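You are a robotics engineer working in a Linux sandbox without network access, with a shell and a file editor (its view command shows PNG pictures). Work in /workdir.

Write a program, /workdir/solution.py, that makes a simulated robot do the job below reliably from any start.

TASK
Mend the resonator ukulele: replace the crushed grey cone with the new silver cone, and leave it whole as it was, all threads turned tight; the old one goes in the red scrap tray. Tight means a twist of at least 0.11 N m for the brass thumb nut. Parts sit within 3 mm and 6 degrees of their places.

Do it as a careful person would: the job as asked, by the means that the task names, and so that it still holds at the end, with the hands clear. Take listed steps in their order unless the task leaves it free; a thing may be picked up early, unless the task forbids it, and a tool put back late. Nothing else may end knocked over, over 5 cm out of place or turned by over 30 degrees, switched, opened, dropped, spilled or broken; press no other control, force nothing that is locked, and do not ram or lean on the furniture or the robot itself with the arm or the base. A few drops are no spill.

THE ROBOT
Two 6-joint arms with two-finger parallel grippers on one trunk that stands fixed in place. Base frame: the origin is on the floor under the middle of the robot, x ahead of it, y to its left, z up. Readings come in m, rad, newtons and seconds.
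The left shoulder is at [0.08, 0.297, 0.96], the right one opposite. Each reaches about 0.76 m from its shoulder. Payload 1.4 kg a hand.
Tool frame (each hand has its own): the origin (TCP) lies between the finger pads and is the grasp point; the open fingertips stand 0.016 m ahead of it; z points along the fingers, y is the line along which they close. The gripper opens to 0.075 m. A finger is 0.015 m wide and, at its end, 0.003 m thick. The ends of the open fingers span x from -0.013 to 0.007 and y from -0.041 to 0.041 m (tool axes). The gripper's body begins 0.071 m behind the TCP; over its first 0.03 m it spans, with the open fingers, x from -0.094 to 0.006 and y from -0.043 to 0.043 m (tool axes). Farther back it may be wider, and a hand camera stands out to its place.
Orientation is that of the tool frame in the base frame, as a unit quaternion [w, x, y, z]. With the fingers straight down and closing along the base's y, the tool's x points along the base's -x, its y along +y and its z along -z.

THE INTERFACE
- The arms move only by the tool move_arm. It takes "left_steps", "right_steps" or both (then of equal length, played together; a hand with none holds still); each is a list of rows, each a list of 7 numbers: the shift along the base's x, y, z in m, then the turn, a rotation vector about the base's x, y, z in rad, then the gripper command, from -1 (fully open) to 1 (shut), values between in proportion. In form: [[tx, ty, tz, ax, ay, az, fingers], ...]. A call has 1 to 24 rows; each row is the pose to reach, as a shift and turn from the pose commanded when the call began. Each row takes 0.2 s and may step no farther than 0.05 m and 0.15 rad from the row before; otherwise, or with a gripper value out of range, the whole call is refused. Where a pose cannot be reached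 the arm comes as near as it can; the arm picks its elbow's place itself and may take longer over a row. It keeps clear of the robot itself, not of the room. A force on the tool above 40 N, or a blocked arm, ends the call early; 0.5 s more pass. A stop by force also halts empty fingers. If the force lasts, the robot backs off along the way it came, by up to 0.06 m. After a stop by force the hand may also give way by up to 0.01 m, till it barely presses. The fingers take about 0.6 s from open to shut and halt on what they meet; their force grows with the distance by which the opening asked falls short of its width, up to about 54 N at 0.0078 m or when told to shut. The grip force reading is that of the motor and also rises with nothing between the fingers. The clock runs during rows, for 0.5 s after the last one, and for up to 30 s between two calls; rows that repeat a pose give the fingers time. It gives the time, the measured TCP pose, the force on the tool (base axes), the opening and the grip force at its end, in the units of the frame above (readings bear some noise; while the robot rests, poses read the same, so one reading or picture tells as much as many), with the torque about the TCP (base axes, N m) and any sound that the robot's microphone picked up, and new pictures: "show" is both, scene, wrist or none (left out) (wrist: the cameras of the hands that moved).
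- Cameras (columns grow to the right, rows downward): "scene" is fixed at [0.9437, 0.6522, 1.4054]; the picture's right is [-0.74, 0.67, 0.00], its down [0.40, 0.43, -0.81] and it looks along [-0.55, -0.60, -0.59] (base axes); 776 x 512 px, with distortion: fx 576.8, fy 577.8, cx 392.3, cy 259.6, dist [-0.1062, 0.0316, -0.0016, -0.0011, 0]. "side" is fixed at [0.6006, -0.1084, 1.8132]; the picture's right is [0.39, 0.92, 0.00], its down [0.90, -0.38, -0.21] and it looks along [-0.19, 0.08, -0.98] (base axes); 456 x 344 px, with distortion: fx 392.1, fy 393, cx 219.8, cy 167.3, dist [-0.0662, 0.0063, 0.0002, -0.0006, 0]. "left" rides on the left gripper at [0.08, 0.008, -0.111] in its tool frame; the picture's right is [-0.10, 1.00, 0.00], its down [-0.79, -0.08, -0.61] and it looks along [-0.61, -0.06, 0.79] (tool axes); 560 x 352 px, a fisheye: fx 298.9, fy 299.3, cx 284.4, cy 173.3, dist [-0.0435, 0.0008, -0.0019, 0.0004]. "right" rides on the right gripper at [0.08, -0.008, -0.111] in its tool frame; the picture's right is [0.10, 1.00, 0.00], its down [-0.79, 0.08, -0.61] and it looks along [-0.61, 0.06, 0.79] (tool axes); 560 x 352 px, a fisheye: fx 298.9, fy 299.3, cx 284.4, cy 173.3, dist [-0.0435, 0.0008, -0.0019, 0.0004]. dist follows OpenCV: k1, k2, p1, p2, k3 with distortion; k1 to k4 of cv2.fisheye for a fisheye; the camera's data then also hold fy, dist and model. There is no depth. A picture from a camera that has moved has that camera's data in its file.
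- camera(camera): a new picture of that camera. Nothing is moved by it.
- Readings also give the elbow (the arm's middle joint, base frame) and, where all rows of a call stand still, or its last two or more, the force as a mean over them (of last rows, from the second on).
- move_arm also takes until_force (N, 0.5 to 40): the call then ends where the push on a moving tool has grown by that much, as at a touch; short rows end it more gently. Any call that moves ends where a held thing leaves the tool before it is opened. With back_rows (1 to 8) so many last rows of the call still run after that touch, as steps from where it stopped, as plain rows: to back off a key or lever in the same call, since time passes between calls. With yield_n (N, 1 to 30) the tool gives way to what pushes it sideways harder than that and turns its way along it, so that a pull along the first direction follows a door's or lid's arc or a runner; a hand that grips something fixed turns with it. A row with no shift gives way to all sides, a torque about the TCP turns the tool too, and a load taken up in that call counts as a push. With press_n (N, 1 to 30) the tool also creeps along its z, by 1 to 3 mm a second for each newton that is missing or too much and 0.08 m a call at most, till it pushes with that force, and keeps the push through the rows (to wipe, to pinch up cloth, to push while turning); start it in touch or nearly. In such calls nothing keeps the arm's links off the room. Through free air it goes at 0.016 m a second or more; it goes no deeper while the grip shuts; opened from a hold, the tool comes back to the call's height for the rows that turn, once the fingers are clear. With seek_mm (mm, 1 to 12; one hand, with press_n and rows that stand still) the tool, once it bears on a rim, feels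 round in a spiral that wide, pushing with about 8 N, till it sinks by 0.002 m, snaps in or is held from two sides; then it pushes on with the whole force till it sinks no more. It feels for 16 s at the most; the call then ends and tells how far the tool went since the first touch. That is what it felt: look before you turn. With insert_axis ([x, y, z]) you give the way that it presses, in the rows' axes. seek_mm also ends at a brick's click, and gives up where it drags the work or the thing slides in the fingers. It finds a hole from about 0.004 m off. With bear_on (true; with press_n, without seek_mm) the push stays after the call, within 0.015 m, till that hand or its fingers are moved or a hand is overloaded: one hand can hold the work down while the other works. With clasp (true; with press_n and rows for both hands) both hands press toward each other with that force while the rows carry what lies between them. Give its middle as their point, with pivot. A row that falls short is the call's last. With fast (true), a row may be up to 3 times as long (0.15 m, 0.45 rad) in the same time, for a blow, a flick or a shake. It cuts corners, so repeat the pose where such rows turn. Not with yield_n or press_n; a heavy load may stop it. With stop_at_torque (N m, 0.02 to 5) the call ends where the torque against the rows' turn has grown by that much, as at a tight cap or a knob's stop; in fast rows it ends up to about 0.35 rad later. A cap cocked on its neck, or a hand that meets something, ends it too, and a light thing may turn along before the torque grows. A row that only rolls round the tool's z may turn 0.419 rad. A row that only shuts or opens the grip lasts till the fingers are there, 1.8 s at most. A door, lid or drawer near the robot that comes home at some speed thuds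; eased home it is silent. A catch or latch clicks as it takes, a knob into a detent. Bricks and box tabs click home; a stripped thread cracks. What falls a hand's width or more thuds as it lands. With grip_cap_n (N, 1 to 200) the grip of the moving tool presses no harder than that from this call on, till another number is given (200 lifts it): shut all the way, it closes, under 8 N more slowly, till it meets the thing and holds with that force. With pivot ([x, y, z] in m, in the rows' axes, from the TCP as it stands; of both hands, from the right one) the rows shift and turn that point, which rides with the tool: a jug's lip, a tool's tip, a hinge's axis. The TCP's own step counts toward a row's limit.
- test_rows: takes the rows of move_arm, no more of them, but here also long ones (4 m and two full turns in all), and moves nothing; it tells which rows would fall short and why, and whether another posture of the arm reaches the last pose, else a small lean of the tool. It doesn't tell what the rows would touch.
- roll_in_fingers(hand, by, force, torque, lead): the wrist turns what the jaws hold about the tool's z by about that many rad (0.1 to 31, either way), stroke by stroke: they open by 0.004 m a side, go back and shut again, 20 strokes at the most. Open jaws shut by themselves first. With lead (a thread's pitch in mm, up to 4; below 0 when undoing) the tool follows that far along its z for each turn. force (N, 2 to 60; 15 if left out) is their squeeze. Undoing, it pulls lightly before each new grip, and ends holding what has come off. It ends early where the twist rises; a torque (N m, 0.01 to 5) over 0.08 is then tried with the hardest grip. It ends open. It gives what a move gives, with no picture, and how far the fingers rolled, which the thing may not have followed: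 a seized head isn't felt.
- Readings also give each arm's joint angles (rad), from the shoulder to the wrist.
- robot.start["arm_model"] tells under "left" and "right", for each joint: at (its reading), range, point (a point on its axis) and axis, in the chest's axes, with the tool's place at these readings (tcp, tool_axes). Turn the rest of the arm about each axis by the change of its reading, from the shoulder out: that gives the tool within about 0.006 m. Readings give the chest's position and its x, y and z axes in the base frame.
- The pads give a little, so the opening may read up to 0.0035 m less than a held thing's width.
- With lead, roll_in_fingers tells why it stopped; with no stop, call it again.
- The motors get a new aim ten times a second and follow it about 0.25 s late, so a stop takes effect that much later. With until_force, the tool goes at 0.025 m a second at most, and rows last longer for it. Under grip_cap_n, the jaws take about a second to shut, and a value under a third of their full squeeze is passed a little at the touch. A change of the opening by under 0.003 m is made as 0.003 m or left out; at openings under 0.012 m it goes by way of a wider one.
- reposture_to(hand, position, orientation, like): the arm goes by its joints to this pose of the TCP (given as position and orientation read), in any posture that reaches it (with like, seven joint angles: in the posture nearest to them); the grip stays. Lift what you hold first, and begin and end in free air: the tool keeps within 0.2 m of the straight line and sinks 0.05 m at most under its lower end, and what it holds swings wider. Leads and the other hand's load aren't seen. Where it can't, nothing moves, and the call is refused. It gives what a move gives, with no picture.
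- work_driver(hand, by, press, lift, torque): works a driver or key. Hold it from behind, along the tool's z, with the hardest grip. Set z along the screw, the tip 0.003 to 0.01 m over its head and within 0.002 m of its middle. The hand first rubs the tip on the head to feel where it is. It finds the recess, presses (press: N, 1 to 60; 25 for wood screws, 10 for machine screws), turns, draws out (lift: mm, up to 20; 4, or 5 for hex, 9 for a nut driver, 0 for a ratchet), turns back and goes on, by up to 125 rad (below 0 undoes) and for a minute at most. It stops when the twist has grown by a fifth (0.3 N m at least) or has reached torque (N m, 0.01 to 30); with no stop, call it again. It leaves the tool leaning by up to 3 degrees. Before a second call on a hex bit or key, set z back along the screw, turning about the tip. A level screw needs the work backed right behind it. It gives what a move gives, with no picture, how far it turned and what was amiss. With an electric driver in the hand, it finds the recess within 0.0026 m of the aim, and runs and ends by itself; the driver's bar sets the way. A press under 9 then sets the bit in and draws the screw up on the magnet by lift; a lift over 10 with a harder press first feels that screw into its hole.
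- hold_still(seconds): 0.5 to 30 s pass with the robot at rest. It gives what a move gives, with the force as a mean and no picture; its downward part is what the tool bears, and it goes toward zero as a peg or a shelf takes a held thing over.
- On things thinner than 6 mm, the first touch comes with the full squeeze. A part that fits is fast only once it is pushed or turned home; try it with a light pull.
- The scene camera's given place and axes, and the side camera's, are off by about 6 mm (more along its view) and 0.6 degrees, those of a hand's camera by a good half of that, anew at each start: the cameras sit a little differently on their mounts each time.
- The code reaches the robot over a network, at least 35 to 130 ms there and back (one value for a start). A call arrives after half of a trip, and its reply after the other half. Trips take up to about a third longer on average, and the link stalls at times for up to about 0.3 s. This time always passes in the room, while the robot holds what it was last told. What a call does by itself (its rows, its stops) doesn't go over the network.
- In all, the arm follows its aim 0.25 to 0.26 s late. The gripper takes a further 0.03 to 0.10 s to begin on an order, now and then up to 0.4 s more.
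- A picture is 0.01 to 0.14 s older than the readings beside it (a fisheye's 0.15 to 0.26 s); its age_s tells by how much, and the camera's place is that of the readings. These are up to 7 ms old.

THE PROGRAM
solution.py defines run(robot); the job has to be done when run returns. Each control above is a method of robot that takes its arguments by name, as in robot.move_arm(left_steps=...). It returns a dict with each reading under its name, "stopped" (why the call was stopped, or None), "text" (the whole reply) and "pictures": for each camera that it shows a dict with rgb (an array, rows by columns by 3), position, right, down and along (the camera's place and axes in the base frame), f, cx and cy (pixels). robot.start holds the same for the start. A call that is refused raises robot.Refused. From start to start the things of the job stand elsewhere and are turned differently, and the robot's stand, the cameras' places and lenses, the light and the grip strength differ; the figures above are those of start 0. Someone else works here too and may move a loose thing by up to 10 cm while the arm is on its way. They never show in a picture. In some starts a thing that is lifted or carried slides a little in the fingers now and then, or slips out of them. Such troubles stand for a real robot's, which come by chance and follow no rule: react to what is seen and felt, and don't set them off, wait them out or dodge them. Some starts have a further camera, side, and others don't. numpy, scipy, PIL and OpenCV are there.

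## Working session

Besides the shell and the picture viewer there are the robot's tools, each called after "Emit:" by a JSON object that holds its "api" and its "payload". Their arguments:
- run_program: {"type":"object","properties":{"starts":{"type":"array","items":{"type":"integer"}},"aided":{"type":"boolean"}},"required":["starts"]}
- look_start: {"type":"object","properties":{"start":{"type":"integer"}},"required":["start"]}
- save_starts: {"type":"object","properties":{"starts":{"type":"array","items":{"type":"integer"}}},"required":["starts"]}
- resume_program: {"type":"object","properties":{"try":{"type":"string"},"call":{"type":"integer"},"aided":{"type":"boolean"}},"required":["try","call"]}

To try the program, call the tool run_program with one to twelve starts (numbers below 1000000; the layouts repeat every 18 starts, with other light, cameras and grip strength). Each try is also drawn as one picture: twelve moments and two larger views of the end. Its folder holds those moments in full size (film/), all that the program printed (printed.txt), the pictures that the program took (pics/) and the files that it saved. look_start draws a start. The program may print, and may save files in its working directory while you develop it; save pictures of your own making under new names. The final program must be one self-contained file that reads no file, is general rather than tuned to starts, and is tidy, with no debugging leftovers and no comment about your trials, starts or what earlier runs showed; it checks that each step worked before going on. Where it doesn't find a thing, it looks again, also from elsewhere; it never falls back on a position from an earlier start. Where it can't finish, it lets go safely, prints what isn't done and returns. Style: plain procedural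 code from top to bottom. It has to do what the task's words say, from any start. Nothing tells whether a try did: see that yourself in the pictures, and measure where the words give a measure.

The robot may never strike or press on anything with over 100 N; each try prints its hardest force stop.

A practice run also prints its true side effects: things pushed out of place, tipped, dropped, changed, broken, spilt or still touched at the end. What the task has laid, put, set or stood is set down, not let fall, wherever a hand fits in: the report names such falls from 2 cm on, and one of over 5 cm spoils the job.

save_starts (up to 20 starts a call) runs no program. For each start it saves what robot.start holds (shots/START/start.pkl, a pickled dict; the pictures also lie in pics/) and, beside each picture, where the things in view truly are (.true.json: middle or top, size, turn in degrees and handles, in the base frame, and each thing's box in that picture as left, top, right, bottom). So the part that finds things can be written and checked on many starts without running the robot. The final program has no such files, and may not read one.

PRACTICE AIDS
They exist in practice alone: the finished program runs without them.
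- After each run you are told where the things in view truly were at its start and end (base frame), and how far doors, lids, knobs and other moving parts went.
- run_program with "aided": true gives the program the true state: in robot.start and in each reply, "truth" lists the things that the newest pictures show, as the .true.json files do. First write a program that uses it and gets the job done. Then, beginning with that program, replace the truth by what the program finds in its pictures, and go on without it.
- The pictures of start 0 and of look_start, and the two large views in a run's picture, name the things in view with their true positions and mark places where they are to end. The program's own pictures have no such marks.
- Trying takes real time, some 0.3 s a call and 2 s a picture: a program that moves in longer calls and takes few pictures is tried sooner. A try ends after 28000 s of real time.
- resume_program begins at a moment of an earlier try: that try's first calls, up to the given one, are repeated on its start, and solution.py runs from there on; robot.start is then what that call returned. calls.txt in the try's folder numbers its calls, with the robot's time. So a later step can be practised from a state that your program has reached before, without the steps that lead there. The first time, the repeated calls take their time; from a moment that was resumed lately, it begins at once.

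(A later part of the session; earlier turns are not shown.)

```bash
cd /workdir && cat src/i_nuts.py src/y_run.py
```

```text
# ---------------------------------------------------------------- turning the thumb nuts

PITCH, NUT_TIGHT, NUT_FREE = 0.8 * MM, 2 * MM, 7 * MM
SLOW = 0.135  # radians a row


def stud_pose(job, nut, heading, tilt, height=4 * MM):
    return pinch_pose(apply(job.body.pose, [*nut.seat[:2, 3], height]), heading, tilt)


def swing_step(tilt):
    """Radians a row in a quick stroke: fewer where the wrist goes round a wider circle."""
    return min(0.435, 0.435 * np.sqrt(0.079 / (0.044 + 0.2 * np.sin(tilt))))


def choose_swing(job, arm, nut):
    """The tilt at which strokes round a stud turn its nut fastest, and the headings between which they go."""
    heights, ahead, best = height_map(job, nut), bearing(arm, (job.body.pose @ nut.seat)[:3, 3]), None
    for tilt in np.arange(10, 46, 5) * DEG:
        if not usable(arm, stud_pose(job, nut, ahead, tilt), nut, heights):
            continue
        ends = [ahead, ahead]
        for k, step in enumerate((-4 * DEG, 4 * DEG)):
            while clears(arm, tool := stud_pose(job, nut, ends[k] + step, tilt), 24 * MM, heights) and \
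                    in_reach(arm, tool):
                ends[k] += step
        span = ends[1] - ends[0]
        rate = (span - 1.2 * swing_step(tilt)) / (2 * span / swing_step(tilt) + 3) * (1 - tilt / 3)
        if span > 45 * DEG and (best is None or rate > best.rate):
            best = SimpleNamespace(tilt=tilt, ahead=ahead, low=ends[0], high=ends[1], rate=rate)
    if best is None:
        raise Trouble('a stud is out of reach')
    note('swing', round(best.tilt / DEG), round((best.low - ahead) / DEG), round((best.high - ahead) / DEG))
    return best


def arc(job, nut, swing, start, end, step, height=4 * MM):
    """Poses that turn the hand about a stud's axis."""
    headings = np.linspace(start, end, int(abs(end - start) / step) + 2)[1:]
    return [stud_pose(job, nut, heading, swing.tilt, height) for heading in headings]


def heading_now(arm, swing):
    return swing.ahead + wrap(heading_of(aimed_pose(arm)) - swing.ahead)


def strokes(swing, rise):
    """The headings from and to which a nut is turned to make it rise or sink so far, once for each stroke."""
    ends = (swing.low, swing.high) if rise > 0 else (swing.high, swing.low)
    return [ends] * (int(abs(rise) / PITCH * 2 * np.pi / (swing.high - swing.low)) + 1)


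def spin(job, arm, nut, swing, rise):
    """Run a nut along its thread by quick strokes, as long as the fingers keep finding it."""
    for k, (start, end) in enumerate(strokes(swing, rise)):
        back = arc(job, nut, swing, heading_now(arm, swing), start, swing_step(swing.tilt))
        forth = arc(job, nut, swing, start, end, swing_step(swing.tilt))
        squeeze = 8 * MM if rise > 0 and k == 0 else 12 * MM
        with suppress(Trouble):
            follow(arm, back + forth, [23 * MM] * len(back) + [squeeze] * len(forth), fast=True)
        if arm.reply['stopped'] or not squeeze + 1.2 * MM < arm.gap < 17.5 * MM:
            break
    note('spun', k + 1, arm.gap, arm.reply[arm.side + '_finger_force'], arm.reply[arm.side + '_ft_force'])


def ease(job, arm, nut, swing, rise):
    """Turn a nut that may be loose on its stud: slowly, bearing down on it, and at rest while the fingers move."""
    for start, end in strokes(swing, rise):
        back = arc(job, nut, swing, heading_now(arm, swing), start, SLOW)
        follow(arm, back + back[-1:] * 4, [26 * MM] * (len(back) + 1) + [12 * MM] * 3)
        note('ease', arm.gap, arm.reply[arm.side + '_ft_force'], pose=true_pose(arm), was=back[-1])
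        if not 13.2 * MM < arm.gap < 17.5 * MM:
            break
        with suppress(Trouble):
            follow(arm, arc(job, nut, swing, start, end, SLOW, 0.5 * MM))
        note('eased', arm.gap, arm.reply[arm.side + '_ft_force'], pose=true_pose(arm), was=stud_pose(job, nut, end, swing.tilt))
        set_fingers(arm, 26 * MM)
        truth('nut')


def tighten(job, arm, nut, swing):
    """Turn a nut slowly till it twice in a row stops the wrist; whether it did."""
    start, stops = np.clip(swing.low + 1.2, swing.ahead, swing.high), 0
    for _ in range(int(4 * np.pi / (start - swing.low)) + 2):
        back = arc(job, nut, swing, heading_now(arm, swing), start, swing_step(swing.tilt))
        follow(arm, back, [26 * MM] * len(back), fast=True)
        nudge(arm, back[-1])
        play(arm, [arm.aim] * 4, [0.0] * 4, grip_cap_n=35)
        gripped = 12 * MM < arm.gap < 17.5 * MM
        if gripped:
            follow(arm, arc(job, nut, swing, start, swing.low, SLOW), stop_at_torque=0.18)
            stopped, turned = bool(arm.reply['stopped']), start - heading_now(arm, swing)
            stops = stops + 1 if stopped and turned < 0.7 else int(stopped)
            note('tighten', round(turned, 2), stopped, arm.gap, arm.reply[arm.side + '_finger_force'])
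        set_fingers(arm, 26 * MM, grip_cap_n=200)
        if stops == 2 or not gripped:
            break
    return stops == 2


def nut_height(job, arm, nut):
    """How high a nut's foot stands over the deck in the newest picture; None if its stud is bare."""
    view, seat = hand_view(arm), job.body.pose @ nut.seat
    found = max((fit(view, NUT, raised(seat, rise * MM), freedom(0.3, 4, 0.1, 0.01), (4, 3, 2, 2))
                 for rise in (-5, -2.5, 0, 2.5)), key=lambda found: found.hits)
    height = (inv(job.body.pose) @ found.pose)[2, 3]
    note('nut height', round(found.share, 2), found.hits, round(height / MM, 1))
    truth('nut', 'body')
    if found.share < 0.45 or not -3 * MM < height < NUT_FREE + 5 * MM:
        return None
    if nut.bias is None:  # the first picture shows the nut as it is when tight
        nut.bias = np.clip(height - NUT_TIGHT, -1.5 * MM, 1.5 * MM)
    return height - nut.bias


def look_at_stud(job, arm, nut, swing):
    """Rise from a stud with open fingers and measure how high its nut stands."""
    if norm((aimed_pose(arm) - stud_pose(job, nut, heading_now(arm, swing), swing.tilt))[:3, 3]) < 8 * MM:
        set_fingers(arm, 26 * MM)
        move(arm, raised(aimed_pose(arm), 20 * MM))
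    hover(job, arm, nut, swing.ahead, swing.tilt)
    height = nut_height(job, arm, nut)
    if height is None:
        raise gone_astray(nut, 'is not on its stud')
    return height


def unscrew(job, arm, nut):
    """Undo a nut till it stands loose on its stud, and lift it off."""
    locate(job, arm, job.body)
    swing, eased = choose_swing(job, arm, nut), False
    for batch in range(6):
        left = NUT_FREE - look_at_stud(job, arm, nut, swing)
        if eased and left < (0.3 + 0.3 * batch) * PITCH:
            return pick(job, arm, nut, swing.ahead, swing.tilt)
        settle(arm, stud_pose(job, nut, swing.ahead, swing.tilt))
        eased = left < 3 * PITCH
        if eased:
            ease(job, arm, nut, swing, max(0, left) + 0.7 * PITCH)
        else:
            spin(job, arm, nut, swing, left - PITCH)
    raise Trouble('a thumb nut does not come loose')


def run_down(job, arm, nut, swing, height):
    """Turn a nut that stands about so high down its stud; whether it came tight."""
    settle(arm, stud_pose(job, nut, swing.ahead, swing.tilt))
    if height > NUT_FREE - 3 * PITCH:
        ease(job, arm, nut, swing, -1.3 * PITCH)
        height -= PITCH
    if height > NUT_TIGHT + PITCH:
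        spin(job, arm, nut, swing, NUT_TIGHT - height)
        set_fingers(arm, 26 * MM)
    return tighten(job, arm, nut, swing)


def screw_on(job, nut):
    """Set a nut on its stud and turn it tight."""
    arm, fresh = job.left, not nut.seated
    if not fresh:
        locate(job, arm, job.body)
    swing = choose_swing(job, arm, nut)
    if fresh:
        fetch(job, arm, nut, lambda: [job.body.pose @ nut.seat], tilts=[swing.tilt, *TILTS])
        press_home(job, arm, bring_over(job, arm, job.body, nut.seat))
        release(arm)
        nut.seated = True
        place(job, job.body, job.body.pose)
    height = max(look_at_stud(job, arm, nut, swing), NUT_FREE if fresh else 0)
    for _ in range(4):
        tight = run_down(job, arm, nut, swing, height)
        height = look_at_stud(job, arm, nut, swing)
        if tight and height < NUT_TIGHT + 2 * PITCH:
            return
    raise Trouble('a thumb nut does not turn tight')


# ---------------------------------------------------------------- the job

def look_over(job):
    """Find the body, the tray and the new cone, map the table, and keep a place free for the plate."""
    arm = job.left
    park(job.right)
    if not arm.ready:
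        prepare_arm(job, arm)
    views = table_views(arm)
    seen = fixed_views(job)
    for thing in (job.tray, job.new_cone):
        if thing.pose is None:
            thing.pose = next(iter(likely_poses(job, seen + views, thing, [TABLE])), None)
    if not job.new_cone.seated:
        locate(job, arm, job.new_cone)
    locate(job, arm, job.body)
    map_table(job, views)
    if job.plate.seated:
        job.kept = choose_grip(job, arm, job.plate, free_spots(job, arm, job.plate)).goal
    truth('cone', 'plate', 'tray')


def take_off(job, part):
    """Take a nut, the plate or the bridge off the body and set it on the table."""
    arm = job.left
    if not part.seated:
        locate(job, arm, part)
        if part.pose[2, 3] < TABLE + 15 * MM:
            return
    if part.seated and part.outline is NUT:
        unscrew(job, arm, part)
    else:
        if part is job.plate:
            travel(arm, look_pose(arm, job.kept[:3, 3], height=CRUISE + 0.03), look=True)
            check_spot(job, arm, part, job.kept)
        fetch(job, arm, part, lambda: free_spots(job, arm, part))
    set_aside(job, arm)


def tray_seat(job, arm):
    """The place for the crushed cone in the tray's frame: a little toward the arm from the middle of its floor."""
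    x, y, _ = apply(inv(job.tray.pose), arm.pivots[0])
    return level(*np.clip([x / 40, y / 40], -8 * MM, 8 * MM), 4 * MM)


def in_tray(job):
    middle = (inv(job.tray.pose) @ job.old_cone.pose)[:3, 3]
    return not job.old_cone.seated and abs(middle[:2]).max() < 23 * MM and middle[2] < 12 * MM


def scrap_old_cone(job):
    """Lay the crushed cone in the tray, with the arm that needs to lean less for it."""
    cone, leans = job.old_cone, {}
    if job.tray.pose is None:
        locate(job, job.left, job.tray)
    if cone.astray:
        locate(job, job.right if job.right.ready else job.left, cone)
    for arm in (job.left, job.right):
        try:
            grip = choose_grip(job, arm, cone, [job.tray.pose @ tray_seat(job, arm)])
            leans[arm.side] = max(grip.tilt, 35 * DEG) + 1 - grip.spare
        except Trouble:
            leans[arm.side] = np.inf
    arm, idle = (job.left, job.right) if leans['left'] < leans['right'] + DEG else (job.right, job.left)
    park(idle)
    if not arm.ready:
        prepare_arm(job, arm)
    locate(job, arm, job.tray)
    fetch(job, arm, cone, lambda: [job.tray.pose @ tray_seat(job, arm)])
    seat = bring_over(job, arm, job.tray, tray_seat(job, arm))
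    lower_onto(arm, job.tray.pose @ seat)
    locate(job, arm, job.tray)
    if not (sight(job, arm, cone) and in_tray(job)):
        raise gone_astray(cone, 'does not lie in the tray')
    park(job.right)


def put_back(job, part):
    """Seat the new cone, the bridge or the plate in the body, and check by a picture that it sits right."""
    arm, body, keyed = job.left, job.body, bool(part.period)
    fetch(job, arm, part, lambda: [body.pose @ part.seat], keyed)
    press_home(job, arm, bring_over(job, arm, body, part.seat, keyed))
    release(arm)
    sight(job, arm, body)
    seat = body.pose @ part.seat
    outline, spread = (HUB, freedom(2, 0.2, 0.01, 0.01)) if part is job.new_cone else (part.outline, freedom(2, 2, 1, 2))
    found = fit(hand_view(arm), outline, seat, spread, (6, 4, 2, 2))
    off = untwist(inv(seat) @ found.pose)
    note('seated', part.name, round(found.share, 2), pose=found.pose, was=seat)
    if found.share < (0.3 if part is job.new_cone else 0.5) or norm(off[:3]) > 3 * MM or norm(off[3:]) > 4 * DEG:
        raise gone_astray(part, 'does not sit right')
    part.seated = True
    place(job, body, body.pose)
    if part is job.new_cone:
        job.bridge.seat[:2, 3] = off[:2]


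def finish(job):
    park(job.left)
    park(job.right)


def list_steps(job):
    return [('look over the table', look_over),
            *[(f'take off thumb nut {k + 1}', take_off, nut) for k, nut in enumerate(job.nuts)],
            ('take off the cover plate', take_off, job.plate),
            ('take off the bridge', take_off, job.bridge),
            ('lay the crushed cone in the tray', scrap_old_cone),
            ('seat the new cone', put_back, job.new_cone),
            ('put the bridge back', put_back, job.bridge),
            ('put the cover plate back', put_back, job.plate),
            *[(f'screw on thumb nut {k + 1}', screw_on, nut) for k, nut in enumerate(job.nuts)],
            ('draw the hands back', finish)]


def free_hands(job):
    for arm in (job.left, job.right):
        for _ in range(3):
            with suppress(Trouble, job.robot.Refused):
                let_go(job, arm)
                break


def tidy_up(job):
    """Stand a nut, the plate or the bridge that is astray on the table, and look the table over afresh."""
    arm = job.left
    for part in (*job.nuts, job.plate, job.bridge):
        if part.astray:
            locate(job, arm, part)
        if part.astray:
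            grip = choose_grip(job, arm, part, free_spots(job, arm, part))
            pick(job, arm, part, grip.heading, grip.tilt)
            set_aside(job, arm)
    if not job.old_cone.astray and not job.new_cone.astray:
        look_over(job)


def attempt(job, step, *parts):
    """Do a step; after a mishap, free the hands, tidy up and begin it afresh. Gives what defeated it."""
    for tries in range(5):
        try:
            if tries:
                tidy_up(job)
            step(job, *parts)
            return None
        except (Trouble, job.robot.Refused) as trouble:
            mishap = str(trouble)
            note('TROUBLE', trouble)
            free_hands(job)
    return mishap


def run(robot):
    job = make_job(robot)
    steps = list_steps(job)
    for k, (_, step, *parts) in enumerate(steps):
        mishap = attempt(job, step, *parts)
        if mishap is not None:
            print(f'Stopped, as {mishap}. Not done:', '; '.join(words for words, *_ in steps[k:]))
            return
```

```bash
cd /workdir && cat src/c_vision.py src/f_things.py
```

```text
# ---------------------------------------------------------------- finding outlines in pictures

def make_view(picture, pose):
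    """A picture split into colour contrasts, with the camera's pose and the pixels that may be used."""
    rgb = cv2.GaussianBlur(picture['rgb'].astype(np.float32), (0, 0), 0.6)
    r, g, b = np.moveaxis(rgb, -1, 0)
    layers = np.stack([(r + g + b) / 3, g - r, (r + g) / 2 - b, b - r, 120 * (r + g - 2 * b) / (r + g + 30)])
    scale = cv2.GaussianBlur(layers[LIGHT], (0, 0), 2) + 30
    return SimpleNamespace(lens=picture, pose=pose, rgb=rgb, layers=layers, scale=scale,
                           clear=np.ones(r.shape, np.float32))


def hide(view, points, margin=3):
    """Leave out the part of the picture that a convex thing covers."""
    hull = cv2.convexHull(np.clip(project(view, points), -2000, 2000).round().astype(np.int32))
    cv2.fillConvexPoly(view.clear, hull, 0)
    cv2.polylines(view.clear, [hull], True, 0, 2 * margin)


def sample(image, pixels):
    return map_coordinates(image, [pixels[..., 1], pixels[..., 0]], order=1)


def showing(view, shape, pose):
    """Which points of an outline show from the side on which the camera is."""
    toward = apply(inv(pose), view.pose[:3, 3]) - shape[:, :3]
    return shape[:, 8] * (toward[:, 0] * shape[:, 4] - toward[:, 1] * shape[:, 3]) >= 0


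def top_down(view, images, middle, half, cell):
    """Images laid flat on the level plane through middle; rows run along y, columns along x."""
    steps = np.arange(-half, half + 1) * cell
    x, y = np.meshgrid(middle[0] + steps, middle[1] + steps)
    pixels = project(view, np.stack([x, y, np.full_like(x, middle[2])], -1)).astype(np.float32)
    return [cv2.remap(image, pixels[..., 0], pixels[..., 1], cv2.INTER_LINEAR) for image in images]


def search(view, shape, guess, reach, turns, cell=MM, count=1):
    """Slide an outline over the plane of its guessed pose, with each of some turns: the best (score, pose) pairs."""
    eye = view.pose[:3, 3]
    plane = apply(guess, shape[:, :3])[:, 2].mean()
    size = int(1.3 * norm(shape[:, :2], axis=1).max() / cell) + 12
    span = int(reach / cell) + 1
    middle = np.r_[guess[:2, 3], plane]
    clear, scale, *layers = top_down(view, [view.clear, view.scale, *view.layers], middle, size + span, cell)
    clear = cv2.erode(clear, np.ones((5, 5)))
    slopes = {}
    for layer in np.unique(shape[:, 6]).astype(int):
        flat = cv2.GaussianBlur(layers[layer], (0, 0), 1.0)
        slope = (cv2.Sobel(flat, -1, 1, 0) + 1j * cv2.Sobel(flat, -1, 0, 1)) / np.maximum(scale, 1)
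        slopes[layer] = clear * slope / (abs(slope) + 0.15)
    best, best_turn = np.full((2 * span + 1,) * 2, -1.0), np.zeros((2 * span + 1,) * 2, int)
    for k, turn in enumerate(turns):
        pose = guess @ rigid(rot(turn))
        points, along = apply(pose, shape[:, :3]), shape[:, 3:6] @ pose[:3, :3].T
        shown = showing(view, shape, pose)
        points = eye + (points - eye) * ((plane - eye[2]) / (points[:, 2] - eye[2]))[:, None]
        column, row = np.clip(((points - middle)[:, :2] / cell).round().astype(int) + size, 0, 2 * size).T
        outward = along[:, 1] - 1j * along[:, 0]
        score = 0
        for layer, slope in slopes.items():
            for signed in (True, False):
                chosen = shown & (shape[:, 6] == layer) & ((shape[:, 7] != 0) == signed)
                if chosen.any():
                    stencil = np.zeros((2 * size + 1,) * 2, complex)
                    np.add.at(stencil, (row[chosen], column[chosen]),
                              (outward * shape[:, 7] if signed else outward ** 2)[chosen])
                    field = slope if signed else slope ** 2 / (abs(slope) + 1e-9)
                    for part in (np.real, np.imag):
                        score = score + cv2.matchTemplate(np.float32(part(field)), np.float32(part(stencil)),
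                                                          cv2.TM_CCORR) / shown.sum()
        best_turn[score > best] = k
        best = np.maximum(best, score)
    found = []
    for _ in range(count):
        row, column = np.unravel_index(best.argmax(), best.shape)
        shift = level((column - span) * cell, (row - span) * cell, 0)
        found.append((best[row, column], shift @ guess @ rigid(rot(turns[best_turn[row, column]]))))
        cv2.circle(best, (int(column), int(row)), 5, -1, -1)
    return found


def find_edges(view, shape, pose, width):
    """Across each point of an outline, the strongest fitting edge within width pixels."""
    points = apply(pose, shape[:, :3])
    pixels = project(view, points)
    along = project(view, points + 0.1 * MM * shape[:, 3:6] @ pose[:3, :3].T) - pixels
    across = np.c_[-along[:, 1], along[:, 0]] / (norm(along, axis=1)[:, None] + 1e-12)
    steps = np.arange(-width - 1, width + 1.01, 0.25)
    track = pixels[:, None] + across[:, None] * steps[:, None]
    profile = np.zeros(track.shape[:2])
    for layer in np.unique(shape[:, 6]).astype(int):
        profile[shape[:, 6] == layer] = sample(view.layers[layer], track[shape[:, 6] == layer])
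    rise = profile[:, 8:] - profile[:, :-8]
    rise = np.where(shape[:, 7:8] == 0, abs(rise), rise * shape[:, 7:8])
    peak, each = rise.argmax(1), np.arange(len(shape))
    inner = np.clip(peak, 1, rise.shape[1] - 2)
    a, b, c = rise[each, inner - 1], rise[each, inner], rise[each, inner + 1]
    offset = steps[4:-4][inner] + 0.25 * np.clip(0.5 * (a - c) / (a - 2 * b + c - 1e-9), -1, 1)
    visible = (sample(view.clear, track[:, [0, len(steps) // 2, -1]]) > 0.99).all(1) & showing(view, shape, pose)
    strong = visible & (peak == inner) & (b > 0.045 * sample(view.scale, pixels))
    return pixels + across * offset[:, None], across, visible, strong


def fit(view, shape, start, spread, widths=(5, 3, 2, 2), guess=None):
    """Fit an outline's pose to the edges in a view, near guess as far as spread says.

    Gives the pose, its doubt, how many of the outline's points lie on an edge, and their share of the visible ones.
    """
    guess = start if guess is None else guess
    x = untwist(inv(guess) @ start) / spread

    def misses(x):
        return ((project(view, apply(guess @ twist(x * spread), shape[:, :3])) - edge) * across).sum(1)[strong]

    for width in widths:
        edge, across, visible, strong = find_edges(view, shape, guess @ twist(x * spread), width)
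        for _ in range(4):
            miss = misses(x)
            slope = np.stack([(misses(x + 1e-3 * step) - miss) / 1e-3 for step in np.eye(6)], 1)
            weight = 2 / (1 + (miss / (0.25 * width)) ** 2)
            doubt = inv(slope.T * weight @ slope + np.eye(6))
            x = x - doubt @ (slope.T @ (weight * miss) + x)
    hits = int((abs(misses(x)) < 1).sum())
    return SimpleNamespace(pose=guess @ twist(x * spread), doubt=np.sqrt(np.diag(doubt)) * spread,
                           hits=hits, share=hits / max(16, visible.sum()))


def best_of(fits):
    """The first of some fits, unless a later one is clearly better; the rest is left untried after a very good one."""
    best = None
    for found in fits:
        if best is None or found.hits > 1.12 * best.hits + 2:
            best = found
        if best.share > 0.85:
            break
    return best


def freedom(slide, rise, slant, turn):
    """Spread of a fit: millimetres along and above the thing's plane, degrees of slant and turn."""
    return np.array([slide * MM, slide * MM, rise * MM, slant * DEG, slant * DEG, turn * DEG])


# ---------------------------------------------------------------- the things, and looking for them

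def make_thing(name, outline, hull, period=0, **more):
    """Something to be found; period is the turn, in degrees, after which it looks the same (0: any turn).

    A thing is astray from a mishap till it is in the hand again: it may then lie askew, and on anything.
    """
    return SimpleNamespace(name=name, outline=outline, hull=hull, period=period * DEG, pose=None, seated=False,
                           astray=False, radius=norm(hull[0][:, :2], axis=1).max(), **more)


def make_part(name, outline, hull, grip, width, seat, depth, period=0):
    """A thing to be carried. In millimetres: how high it is gripped, how wide it is there, where it sits
    in the body's frame, and how far above that seat it meets its stud, pin or well."""
    return make_thing(name, outline, hull, period, grip=grip * MM, width=width * MM, depth=depth * MM,
                      shut=max(0, width - 8) * MM, seat=level(*np.array(seat) * MM), rims=outline)


def make_job(robot):
    job = SimpleNamespace(robot=robot, left=make_arm(robot, 'left'), right=make_arm(robot, 'right'),
                          mat=False, kept=None)
    job.body = make_thing('body', COVERED_BODY, BODY_HULL, 360)
    job.tray = make_thing('tray', TRAY, TRAY_HULL, 90)
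    job.nuts = [make_part('thumb nut', NUT, mound(8, 8, 9), 2, 16, (x, y, 7), 3) for x, y in STUDS]
    job.plate = make_part('cover plate', PLATE, mound(94.5, 45, 28.5), 19, 20, (0, 0, 0), 10, 360)
    job.bridge = make_part('bridge', BRIDGE, mound(22, 20, 16), 9.5, 4, (0, 0, 7), 6, 180)
    job.old_cone = make_part('crushed cone', CRUSHED_CONE, mound(75.5, 13, 33), 22.5, 24, (0, 0, -24), 24)
    job.new_cone = make_part('new cone', CONE, mound(75.5, 13, 33), 22.5, 24, (0, 0, -24), 24)
    job.plate.rims, job.bridge.rims = PLATE_RIMS, BRIDGE_DISC
    for nut in job.nuts:
        nut.bias = None
    job.parts = [*job.nuts, job.plate, job.bridge, job.old_cone, job.new_cone]
    for part in job.parts:
        part.seated = part is not job.new_cone
    return job


def gone_astray(part, words):
    """Note that a part is not as it should be; gives the trouble to raise."""
    part.seated, part.astray = False, True
    return Trouble(f'the {part.name} {words}')


def place(job, thing, pose):
    """Note where a thing is; the seated parts go with the body."""
    thing.pose = pose
    for part in job.parts:
        if part.seated and job.body.pose is not None:
            part.pose = job.body.pose @ part.seat


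def loose_things(job):
    return [thing for thing in (job.body, job.tray, *job.parts) if thing.pose is not None and not thing.seated]


def hide_others(job, view, thing, height):
    """Leave the other things out of a view, but not one on which a thing at this height would lie."""
    for other in loose_things(job):
        under = other is job.body and height > DECK - 30 * MM or other is job.tray and thing is job.old_cone
        if other is not thing and not under:
            hide(view, apply(other.pose, np.vstack(other.hull)))
    return view


def outline_of(job, thing):
    return OPEN_BODY if thing is job.body and not job.plate.seated else thing.outline


def turns_of(thing, span=2 * np.pi):
    """Turns to try; their step divides that of the plate's rings of holes, so no hole is favoured over the next."""
    count = int(min(thing.period, span) / (6 * DEG))
    return np.outer(np.arange(-count, count + 1) * 3 * DEG, UP)


def view_for(job, arm, thing):
    """The newest picture, without the other things; for one that is astray, only without those that look like it."""
    if arm.load:
        arm.load.pose = true_pose(arm) @ arm.held
    view = hand_view(arm)
    if not thing.astray:
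        return hide_others(job, view, thing, thing.pose[2, 3])
    for twin in job.parts:
        if twin is not thing and twin.radius == thing.radius and twin.pose is not None:
            hide(view, apply(twin.pose, np.vstack(twin.hull)))
    return view


def convincing(view, thing, found):
    """Whether a fit shows the thing; a cone's rim without a hub is but an edge of the well."""
    if found.share < (0.6 if thing.period else 0.45) or found.hits < 16:
        return False
    return not thing.name.endswith('cone') or fit(view, HUB, found.pose, freedom(1, 1, 0.1, 0.1), (2, 2)).hits >= 6


def sight(job, arm, thing, reach=0.02):
    """Whether the newest picture shows a thing within reach of where it was last; its pose is then renewed."""
    view, outline = view_for(job, arm, thing), outline_of(job, thing)
    last = thing.pose if thing.astray else levelled(thing.pose)
    spread = freedom(3, min(2, thing.radius / 0.012), 1.5 if thing.astray else 0.4, 2)
    searches = [(0, ()), (0.02, turns_of(thing, 0.25)), (reach, turns_of(thing))][:2 + (reach > 0.02)]
    guesses = (search(view, outline, last, span, turns, max(0.7 * MM, span / 90))[0][1] if span else last
               for span, turns in searches)
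    found = best_of(fit(view, outline, guess, spread) for guess in guesses)
    note('sight', thing.name, round(found.share, 2), found.hits, pose=found.pose, was=last)
    if not convincing(view, thing, found):
        return False
    place(job, thing, found.pose)
    return True


def askew_poses(view, part):
    """Poses of any height and slant in which a view suggests a part to lie, near where it was last."""
    slants = [UP * 0] + [10 * DEG * k * np.array([np.cos(angle), np.sin(angle), 0])
                         for k in (1, 2, 3) for angle in np.arange(6 * k) * np.pi / (3 * k)] * (part.outline is not NUT)
    cell = np.clip(part.radius / 20, MM, 3 * MM)
    for height in np.arange(TABLE, DECK + 0.04, min(0.012, part.radius / 2)):
        guess = search(view, part.rims, level(*part.pose[:2, 3], height), 0.13, slants, cell)[0][1]
        found = fit(view, part.rims, guess, freedom(5, min(10, part.radius / 0.004), 7, 0.01), (8, 5, 3, 2))
        if found.share > 0.35:
            yield search(view, part.outline, found.pose, 3 * MM, turns_of(part))[0][1]


def agreed_pose(views, part, pose):
    """Put a part where the lines of sight to it meet. Gives the summed share of the views that bear it out, and it."""
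    for spread in (freedom(4, 4, 3, 3), freedom(2, 2, 2, 2), freedom(1, 1, 0.5, 0.5)):
        fits = [(view, fit(view, part.outline, pose, spread)) for view in views]
        good = [(view, found) for view, found in fits if convincing(view, part, found)]
        if len(good) < 2:
            return max(found.share for _, found in fits), pose
        pose = max((found for _, found in good), key=lambda found: found.hits).pose
        weights, pulls = 0.01 * np.eye(3), np.zeros(3)
        for view, found in good:
            line = (found.pose - view.pose)[:3, 3]
            across = np.eye(3) - np.outer(line, line) / (line @ line)
            weights, pulls = weights + across, pulls + across @ (found.pose - pose)[:3, 3]
        pose = level(*np.linalg.solve(weights, pulls)) @ pose
    return sum(found.share for _, found in good), pose


def back_in_seat(job, views, part):
    """Whether the views show a nut on its stud, or a cone in the well, where only its hub stands out."""
    mark = part if part.outline is NUT else make_thing('hub', HUB, part.hull)
    seat, middle = job.body.pose @ part.seat, mark.outline[:, :3].mean(0)
    score, pose = agreed_pose(views, mark, seat)
    note('back in seat', round(score, 2), pose=pose @ level(*middle), was=seat @ level(*middle))
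    return score > 1.3 and norm(apply(pose, middle) - apply(seat, middle)) < 8 * MM


def look_pose(arm, point, swing=0.0, tilt=10 * DEG, height=CRUISE):
    """A pose from which the hand's camera sees a point, as near as can be to this swing from the bearing and tilt."""
    outward = norm(point[:2] - arm.pivots[0, :2]) > 0.3
    for k in range(9):
        lean = tilt + 5 * DEG * k if outward else min(tilt, 10 * DEG)
        turn = swing * 0.8 ** k if outward else swing + np.copysign(10 * DEG * k, swing)
        tool = hand_pose(point, bearing(arm, point) + turn, lean, TIP + UP * (height - point[2]) / np.cos(lean))
        if in_reach(arm, tool):
            return tool
    raise Trouble('a place is too far off to be looked at')


def examine(job, arm, part):
    """Look from three sides for a part that is astray, and again over where it then seems to lie; whether it does."""
    for _ in range(2):
        views, middle = [], np.r_[part.pose[:2, 3], DECK - 20 * MM]
        for swing in (0, -70, 70):
            travel(arm, look_pose(arm, middle, swing * DEG, height=CRUISE + 0.03), look=True)
            views.append(view_for(job, arm, part))
        if not part.period and back_in_seat(job, views, part):
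            part.seated, part.astray = True, False
            place(job, job.body, job.body.pose)
            return True
        scored = [agreed_pose(views, part, guess) for view in views for guess in askew_poses(view, part)]
        if part.name.endswith('cone'):  # the well's edge looks like a cone's rim
            scored = [(score, pose) for score, pose in scored if norm((pose - job.body.pose)[:3, 3]) > 8 * MM]
        score, pose = max(scored, key=lambda pair: pair[0], default=(0, part.pose))
        part.pose = levelled(pose) if part.outline is NUT else pose
        note('askew', part.name, round(score, 2), sorted({(round(float(s), 1), *np.round(p[:3, 3], 2).tolist()) for s, p in scored})[::-1][1:3], pose=part.pose)
        truth(part.name.split()[-1])
        if score > 2 or score > 1.3 and norm(pose[:2, 3] - middle[:2]) < 0.05:
            break
    return score > 1.3


def fixed_views(job):
    names = [name for name in ('scene', 'side') if name in job.robot.start['pictures']]
    pictures = [job.robot.camera(camera=name)['pictures'][name] for name in names]
    return [make_view(picture, camera_pose(picture)) for picture in pictures]


def table_views(arm):
    """Pictures of all the table that the arm can reach, taken from above and from both sides."""
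    views, side = [], 1 if arm.side == 'left' else -1
    arm.opening = 0.075
    for angle, swing in ((15, 95), (-15, 95), (-45, 95), (-30, -95), (0, -95), (30, -95)):
        place = arm.pivots[0] + rot(UP * side * angle * DEG) @ [0.41, 0, 0]
        tools = [hand_pose(np.r_[place[:2], z], side * (angle + swing) * DEG, 0, TIP) for z in (0.92, 0.9, 0.88)]
        travel(arm, next((tool for tool in tools if in_reach(arm, tool)), tools[-1]), look=True)
        views.append(hand_view(arm))
    return views


def likely_poses(job, views, thing, heights):
    """Where on the table the views suggest a thing to be, the likeliest first."""
    outline = np.vstack([SIDES, outline_of(job, thing)[::2]]) if thing is job.body else thing.outline
    cell, found = np.clip(thing.radius / 12, 1.5 * MM, 3 * MM), []
    for view in views:
        for height in heights:
            masked = hide_others(job, SimpleNamespace(**{**vars(view), 'clear': view.clear.copy()}), thing, height)
            found += search(masked, outline, level(0.45, 0.1, height), 0.45, turns_of(thing), cell, 3)
    poses = []
    for score, pose in sorted(found, key=lambda pair: -pair[0]):
        reached = thing is job.tray or thing is job.old_cone or norm(pose[:2, 3] - job.left.pivots[0, :2]) < 0.7
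        if reached and pose[0, 3] > BEAM_FRONT and all(norm((pose - other)[:3, 3]) > 0.03 for other in poses):
            if len(poses) < 2: note('likely', thing.name, round(score, 2), pose=pose)
            poses.append(pose)
    return poses[:4]


def locate(job, arm, thing, swing=0.0, tilt=10 * DEG):
    """Find a thing with the hand's camera: where it was last, else near there, else anywhere on the table."""
    def found_at(pose):
        thing.pose = pose
        if thing.astray:
            with suppress(Trouble):
                return examine(job, arm, thing)
            return False
        for height in (CRUISE, CRUISE + 0.08):
            with suppress(Trouble):
                travel(arm, look_pose(arm, thing.pose[:3, 3], swing, tilt, height), look=True)
                if sight(job, arm, thing, 0.13):
                    return True
        return False

    last = thing.pose
    if last is not None and found_at(last):
        return
    heights = [DECK] if thing is job.body else [TABLE] if thing is job.tray else [TABLE, DECK + 2 * MM]
    thing.pose = last
    park(arm)
    for take_views in (lambda: fixed_views(job), lambda: table_views(arm)):
        if any(found_at(pose) for pose in likely_poses(job, take_views(), thing, heights)):
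            return
        thing.pose = last
    raise Trouble(f'the {thing.name} is nowhere to be seen')


def calibrate(job, arm):
    """Learn the arm's errors from pictures of the body taken in different postures."""
    body, sightings = job.body, []
    stances = [(0, 10, 120), (-95, 10, 80), (-35, 30, 70), (0, 5, 70), (35, 30, 70), (95, 10, 80)]
    for swing, tilt, height in stances * 2:
        try:
            travel(arm, look_pose(arm, body.pose[:3, 3], swing * DEG, tilt * DEG, DECK + height * MM), look=True)
        except Trouble:
            continue
        view, outline = hand_view(arm), outline_of(job, body)
        searches = [(0.04, turns, rise) for rise in (0, -0.012, 0.012) for turns in ([UP * 0], turns_of(body, 0.25))]
        searches = searches * bool(sightings) + [(0.13, turns_of(body), rise) for rise in (0, -0.012, 0.012)]
        guesses = (search(view, np.vstack([outline, SIDES]), raised(body.pose, rise), reach, turns,
                          max(MM, reach / 90))[0][1] for reach, turns, rise in searches)
        found = best_of(fit(view, outline, guess, freedom(10, 10, 3, 3), (6, 4, 3, 2, 2)) for guess in guesses)
        if found.share < 0.7 or found.hits < 60:
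            note('calibrate: no body', round(found.share, 2), found.hits)
            if sightings:
                continue
            break
        sightings.append((arm.angles, arm.read, inv(true_pose(arm)) @ found.pose, found.doubt))
        pose, misfit = calibrate_arm(arm, sightings)
        note('calibrate', round(found.share, 2), found.hits, round(misfit, 2), (found.doubt * [1e3, 1e3, 1e3, 57, 57, 57]).round(1), pose=pose)
        if misfit > 2:
            sightings = sightings[-1:]
            pose, _ = calibrate_arm(arm, sightings)
        place(job, body, pose)
        if len(sightings) == len(stances):
            arm.ready = True
            break
    return arm.ready


def prepare_arm(job, arm):
    """Find the hand camera's place on its mount and the body on the table, and calibrate the arm by them."""
    park(arm)
    for _ in range(3):
        follow(arm, [aimed_pose(arm)], look=True)
        arm.mount, share = calibrate_mount(arm, arm.reply['pictures'][arm.side])
        note('mount', round(share, 2), pose=inv(arm.given_mount) @ arm.mount)
        if share > 0.6:
            break
        travel(arm, level(0.04, 0, 0) @ aimed_pose(arm))
    else:
        raise Trouble('the hand camera does not show the fingers')
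    if job.body.pose is not None and calibrate(job, arm):
        return
    for take_views in (lambda: fixed_views(job), lambda: table_views(arm)):
        for job.body.pose in likely_poses(job, take_views(), job.body, [DECK]):
            if calibrate(job, arm):
                return
    raise Trouble('the ukulele is nowhere to be seen')
```

```bash
cd /workdir && cat dv.py && cat build.py && cat src/z_dev.py && diff -r src src_bak_042
```

```text
import glob as _g
for _f in sorted(_g.glob('/workdir/src/[a-z]_*.py')): exec(compile(open(_f).read(),_f,'exec'))
import json
np.set_printoptions(precision=3)
def save(name,rgb): cv2.imwrite(name,np.ascontiguousarray(np.uint8(np.clip(rgb,0,255))[...,::-1]))
def fake(start): return SimpleNamespace(start=start)
def show(view,shape=None,pose=None,sc=2,im=None,col=(255,0,255),rad=0.8):
    if im is None: im=cv2.resize(view.lens['rgb'],None,fx=sc,fy=sc,interpolation=cv2.INTER_CUBIC)
    if shape is not None:
        for u in project(view,apply(pose,shape[:,:3])): cv2.circle(im,tuple(int(v) for v in np.round(((u+0.5)*sc-0.5)*16)),int(rad*16),col,-1,cv2.LINE_AA,4)
    return im
def grid(ims,cols):
    H=max(m.shape[0] for m in ims); W=max(m.shape[1] for m in ims); o=np.zeros(((len(ims)+cols-1)//cols*H,cols*W,3),np.uint8)
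    for k,m in enumerate(ims): o[k//cols*H:k//cols*H+m.shape[0],k%cols*W:k%cols*W+m.shape[1]]=m
    return o
def truth_of(i):
    T={}
    for f in sorted(_g.glob(f'/workdir/shots/{i}/pics/*.true.json')):
        for t in json.load(open(f))['things']: T[t['name']]=t
    return T
def view_at(job,log,c,side='left',**k):
    arm=getattr(job,side); take_reading(arm,log[c][2]); return hand_view(arm,**k)
"""build.py [dev] [last=N] [resume=run:step] [extra=file]"""
import sys, glob, re
o = dict(a.split('=') if '=' in a else (a, 1) for a in sys.argv[1:])
s = ''.join(open(f).read() for f in sorted(glob.glob('/workdir/src/[a-y]_*.py')))
if 'dev' in o:
    r = o.get('resume'); r = (r.split(':')[0], int(r.split(':')[1])) if r else None
    s += open('/workdir/src/z_dev.py').read() + f"LAST = {o.get('last', 99)}\nRESUME = {r!r}\nRETRY = {'noretry' not in o}\nEXTRA = {o.get('extra')!r}\nDROPS = [{o.get('drops', '')}]\n"
    if r:
        import pickle
        for f in sorted(glob.glob(f'/workdir/runs/{r[0]}*/step%02d.pkl' % r[1])): print(f.split('/')[3], 'resume at call', pickle.load(open(f, 'rb'))[0])
else:
    s = re.sub(r'(?m)^ *(if [^:\n]*: )?(note|truth)\(.*\n', '', s)
compile(s, 'solution.py', 'exec'); open(o.get('out', '/workdir/solution.py'), 'w').write(s); print(s.count('\n'), 'lines')


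# ================================================================ development only
import pickle, time, sys
np.set_printoptions(precision=1, suppress=True, linewidth=170)
REC = None
def mmdeg(T): x = untwist(T); return np.r_[x[:3] * 1e3, np.degrees(x[3:])].round(1)
def note(*a, pose=None, was=None):
    s = ' '.join(map(str, a))
    if pose is not None: s += ' ' + str(mmdeg(pose if was is None else inv(was) @ pose))
    print('  #%d t%.0f' % (len(REC.log) - 1, REC.clock) if REC else '', s)
class Trouble(Exception):
    def __init__(s, *a): super().__init__(*a); note('raised:', *a)
def truth(*names):
    r = next((r for _, _, r in REC.log[::-1] if r.get('truth')), {})
    out = []
    for t in r.get('truth', []):
        if any(n in t['name'] for n in names): out.append(' '.join(map(str, (t['name'].split()[-1], t.get('centre'), t.get('yaw'), t.get('tilt') or '', t.get('foot_top_z')[0]))))
    if out: print('        TRUE', ' | '.join(out))
def packed(r):
    return {**r, 'pictures': {n: {**{k: v for k, v in p.items() if k != 'rgb'}, 'png': cv2.imencode('.png', p['rgb'])[1]} for n, p in r.get('pictures', {}).items()}}
class Rec:
    def __init__(s, robot): s._r = robot; s.start = robot.start; s.Refused = robot.Refused; s.log = [('start', {}, robot.start)]; s.clock = 0
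    def __getattr__(s, n):
        f = getattr(s._r, n)
        def g(**kw):
            try: r = f(**kw)
            except s.Refused as e:
                print('REFUSED', n, e); s.log.append((n, kw, {'refused': str(e)})); raise
            s.log.append((n, kw, packed(r))); s.clock = r.get('clock', s.clock)
            ex = [l for l in r['text'].split('\n') if not l.startswith(('left_', 'right_', 'clock', 'chest', 'left joints', 'right joints'))]
            if r.get('stopped') or (ex and n != 'camera'): print('  #%d t%.0f' % (len(s.log) - 1, s.clock), 'REPLY', r.get('stopped'), ex)
            return r
        return g
    def dump(s):
        for n, kw, r in s.log:
            for p in r.get('pictures', {}).values():
                if 'rgb' in p: p['png'] = cv2.imencode('.png', p.pop('rgb'))[1]
        pickle.dump(s.log, open('log.pkl', 'wb'))
def checkpoint(job, k):
    robot = job.robot; keep = (job.left.reply, job.right.reply)
    job.robot = job.left.robot = job.right.robot = job.left.reply = job.right.reply = None
    pickle.dump((len(robot.log) - 1, job), open('step%02d.pkl' % k, 'wb'))
    job.robot = job.left.robot = job.right.robot = robot; job.left.reply, job.right.reply = keep
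def load_log(run):
    log = pickle.load(open(f'/workdir/runs/{run}/log.pkl', 'rb'))
    for n, kw, r in log:
        for p in r.get('pictures', {}).values():
            if 'png' in p: p['rgb'] = cv2.imdecode(p.pop('png'), 1)
    return log
def load_job(run, k, robot=None):
    call, job = pickle.load(open(f'/workdir/runs/{run}/step%02d.pkl' % k, 'rb')); log = load_log(run)[:call + 1]
    job.robot = job.left.robot = job.right.robot = robot
    job.left.reply = job.right.reply = next(r for _, _, r in log[::-1] if 'clock' in r)
    for p in job.parts: p.shut = max(0, p.width - 8 * MM); p.outline = next(o for o in (NUT, PLATE, BRIDGE, CONE, CRUSHED_CONE) if o.shape == p.outline.shape)
    for p in (job.body, job.tray, *job.parts): p.astray = getattr(p, 'astray', False); p.rims = PLATE_RIMS if p is job.plate else BRIDGE_DISC if p is job.bridge else p.outline
    job.mat = getattr(job, 'mat', False); job.left.gauged = job.right.gauged = False
    if robot: robot.log[:] = log; robot.start = log[0][2]
    return job
DROP = {}
_play = play
def play(arm, reads, openings, **options):
    if DROP.get('rows') is not None and holds(arm) and 'fast' not in options:
        up = [i for i, r in enumerate(reads) if r[2, 3] - (arm.read[2, 3] - true_pose(arm)[2, 3]) > arm.came_from[2, 3] + 8 * MM or DROP.get('up')]
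        up = [i for i in up if not np.allclose(reads[i], ([arm.aim] + list(reads))[i])]
        if up: DROP['up'] = True
        if DROP['rows'] < len(up):
            n = up[DROP['rows']]; DROP.clear(); wide = arm.load.width + 5 * MM; options.pop('show', None)
            rr = (list(reads) + [reads[-1]] * 2)[:n + 2][:24]
            _play(arm, rr, list(openings[:n]) + [wide] * (len(rr) - n), **options)
            _play(arm, [arm.aim] * 3, [arm.load.shut] * 3)
            note('DROPPED', arm.load.name, pose=true_pose(arm) @ arm.held)
            raise Trouble('dropped')
        DROP['rows'] -= len(up)
    _play(arm, reads, openings, **options)
def run(robot):
    global REC
    robot = REC = Rec(robot); t0 = time.time()
    import io; real_out = sys.stdout; buf = sys.stdout = io.StringIO()
    try:
        if RESUME:
            import glob
            def far(d):
                j = pickle.load(open(d + '/step%02d.pkl' % RESUME[1], 'rb'))[1]
                return norm(j.left.read[:3, 3] - robot.start['left_position']) + norm(j.right.read[:3, 3] - robot.start['right_position'])
            d = min((f.rsplit('/', 1)[0] for f in glob.glob(f'/workdir/runs/{RESUME[0]}*/step%02d.pkl' % RESUME[1])), key=far); print('resumed from', d, far(d))
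        job = load_job(d.split('/')[-1], RESUME[1], robot) if RESUME else make_job(robot)
        steps = list_steps(job); k = 90
        for k in range(RESUME[1] if RESUME else 0, min(LAST + 1, len(steps))):
            checkpoint(job, k); print('STEP', k, steps[k][0], 'call', len(robot.log) - 1, 't', robot.clock, 'real %.0f' % (time.time() - t0))
            DROP.clear()
            if k in DROPS:
                rng = np.random.default_rng(int(robot.start['pictures']['left']['f'] * 1e4 + k) % 2**31); DROP['rows'] = int(rng.integers(*{4: (0, 12), 5: (0, 10), 6: (1, 22), 7: (3, 18), 8: (1, 16), 9: (2, 16)}.get(k, (1, 12)))); note('plan', DROP)
            try: e = attempt(job, *steps[k][1:]) if RETRY else steps[k][1](job, *steps[k][2:])
            except (Trouble, robot.Refused) as x: e = str(x)
            if e is not None:
                print('GAVE UP', e); break
        else:
            checkpoint(job, k + 1); print('END call', len(robot.log) - 1, 't', robot.clock, 'real %.0f' % (time.time() - t0))
            try:
                if EXTRA: exec(open('/workdir/' + EXTRA).read(), {**globals(), 'job': job})
            except Exception as e:
                import traceback; traceback.print_exc(file=sys.stdout); print('GAVE extra', repr(e))
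    finally:
        robot.dump(); sys.stdout = real_out; open('notes.txt', 'w').write(buf.getvalue())
        print('\n'.join(l[:150] for l in buf.getvalue().split('\n') if any(w in l for w in ('TROUBLE', 'GAVE', 'END', 'REFUSED')) and 'TROUBLE dropped' not in l))
diff -r src/d_arm.py src_bak_042/d_arm.py
16,17c16
<                           errors=np.zeros(len(ERROR_SPREAD)), opening=0.075, load=None, held=None, gauged=False,
<                           ready=False)
---
>                           errors=np.zeros(len(ERROR_SPREAD)), opening=0.075, load=None, held=None, ready=False)
diff -r src/e_move.py src_bak_042/e_move.py
100,105c100,102
<     start = aimed_pose(arm)
<     inward = -rot(UP * bearing(arm, start[:3, 3]))[:, 0]
<     tops = [level(*inward * 0.01 * k) @ at_cruise(start) for k in range(6)]
<     stops = [start, next((top for top in tops if in_reach(arm, top, 0)), tops[0]), at_cruise(tool), tool]
<     poses = [pose for leg in zip(stops, stops[1:]) if not np.allclose(*leg, atol=2 * MM)
<              for pose in sweep_round(arm, *leg)]
---
>     stops = [aimed_pose(arm), at_cruise(aimed_pose(arm)), at_cruise(tool), tool]
>     poses = [pose for start, end in zip(stops, stops[1:]) if not np.allclose(start, end, atol=2 * MM)
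>              for pose in sweep_round(arm, start, end)]
diff -r src/g_room.py src_bak_042/g_room.py
79d78
<     cost -= 0.6 * np.minimum(room_in(~footprint(apply(job.body.pose, job.body.hull[0]))), 0.075)
106,108c105
<     fingers = [np.linspace(np.linspace(block[:2], block[2:4], 4), np.linspace(block[4:6], block[6:], 4), 9)
<                for block in finger_blocks(gap)[2:4]]
<     points = apply(tool, np.vstack([np.reshape(fingers, (-1, 3)), gripper, camera]))
---
>     points = apply(tool, np.vstack([*finger_blocks(gap)[2:4], gripper, camera]))
diff -r src/h_carry.py src_bak_042/h_carry.py
23,24c23
<     found = best_of(fit(view, part.outline, tool @ slide @ arm.held, spread)
<                     for slide in (slides[:1] if arm.gauged else slides))
---
>     found = best_of(fit(view, part.outline, tool @ slide @ arm.held, spread) for slide in slides)
82c81
<     arm.held[1, 3], arm.gauged = 0, False
---
>     arm.held[1, 3] = 0
177c176
<     arm.held, arm.gauged = level(*line * miss / (true_pose(arm)[2, :3] @ line)) @ arm.held, True
---
>     arm.held = level(*line * miss / (true_pose(arm)[2, :3] @ line)) @ arm.held
258d256
<     job.clutter &= ~footprint(apply(thing.pose, thing.hull[0]), 20 * MM)
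diff -r src/i_nuts.py src_bak_042/i_nuts.py
85,86c85,87
<     start, stops = np.clip(swing.low + 1.2, swing.ahead, swing.high), 0
<     for _ in range(int(4 * np.pi / (start - swing.low)) + 2):
---
>     stops = 0
>     for _ in range(int(4 * np.pi / (swing.high - swing.low)) + 2):
>         start = min(swing.high, heading_now(arm, swing) + 1.2) if stops else swing.high
88,98c89,91
<         follow(arm, back, [26 * MM] * len(back), fast=True)
<         nudge(arm, back[-1])
<         play(arm, [arm.aim] * 4, [0.0] * 4, grip_cap_n=35)
<         gripped = 12 * MM < arm.gap < 17.5 * MM
<         if gripped:
<             follow(arm, arc(job, nut, swing, start, swing.low, SLOW), stop_at_torque=0.18)
<             stopped, turned = bool(arm.reply['stopped']), start - heading_now(arm, swing)
<             stops = stops + 1 if stopped and turned < 0.7 else int(stopped)
<             note('tighten', round(turned, 2), stopped, arm.gap, arm.reply[arm.side + '_finger_force'])
<         set_fingers(arm, 26 * MM, grip_cap_n=200)
<         if stops == 2 or not gripped:
---
>         follow(arm, back, [23 * MM] * len(back), fast=True, grip_cap_n=200)
>         follow(arm, back[-1:] * 4, [0.0] * 4, grip_cap_n=35)
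>         if not 12 * MM < arm.gap < 17.5 * MM:
99a93,99
>         follow(arm, arc(job, nut, swing, start, max(swing.low, start - 3.1), SLOW), stop_at_torque=0.18)
>         turned = start - heading_now(arm, swing)
>         note('tighten', round(turned, 2), bool(arm.reply['stopped']), arm.gap, arm.reply[arm.side + '_finger_force'])
>         stops = stops + 1 if arm.reply['stopped'] and (stops == 0 or turned < 0.7) else int(bool(arm.reply['stopped']))
>         if stops == 2:
>             break
>     set_fingers(arm, 23 * MM, grip_cap_n=200)
147,158d146
< def run_down(job, arm, nut, swing, height):
<     """Turn a nut that stands about so high down its stud; whether it came tight."""
<     settle(arm, stud_pose(job, nut, swing.ahead, swing.tilt))
<     if height > NUT_FREE - 3 * PITCH:
<         ease(job, arm, nut, swing, -1.3 * PITCH)
<         height -= PITCH
<     if height > NUT_TIGHT + PITCH:
<         spin(job, arm, nut, swing, NUT_TIGHT - height)
<         set_fingers(arm, 26 * MM)
<     return tighten(job, arm, nut, swing)
< 
< 
161,162c149,150
<     arm, fresh = job.left, not nut.seated
<     if not fresh:
---
>     arm = job.left
>     if nut.seated:
165c153
<     if fresh:
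---
>     if not nut.seated:
171c159
<     height = max(look_at_stud(job, arm, nut, swing), NUT_FREE if fresh else 0)
---
>     tight = False
173d160
<         tight = run_down(job, arm, nut, swing, height)
176a164,170
>         settle(arm, stud_pose(job, nut, swing.ahead, swing.tilt))
>         if height > NUT_FREE - 1.5 * PITCH:
>             ease(job, arm, nut, swing, -1.3 * PITCH)
>             height -= PITCH
>         if height > NUT_TIGHT + PITCH:
>             spin(job, arm, nut, swing, NUT_TIGHT - height)
>         tight = tighten(job, arm, nut, swing)
diff -r src/z_dev.py src_bak_042/z_dev.py
57c57
<     job.mat = getattr(job, 'mat', False); job.left.gauged = job.right.gauged = False
---
>     job.mat = getattr(job, 'mat', False)
```

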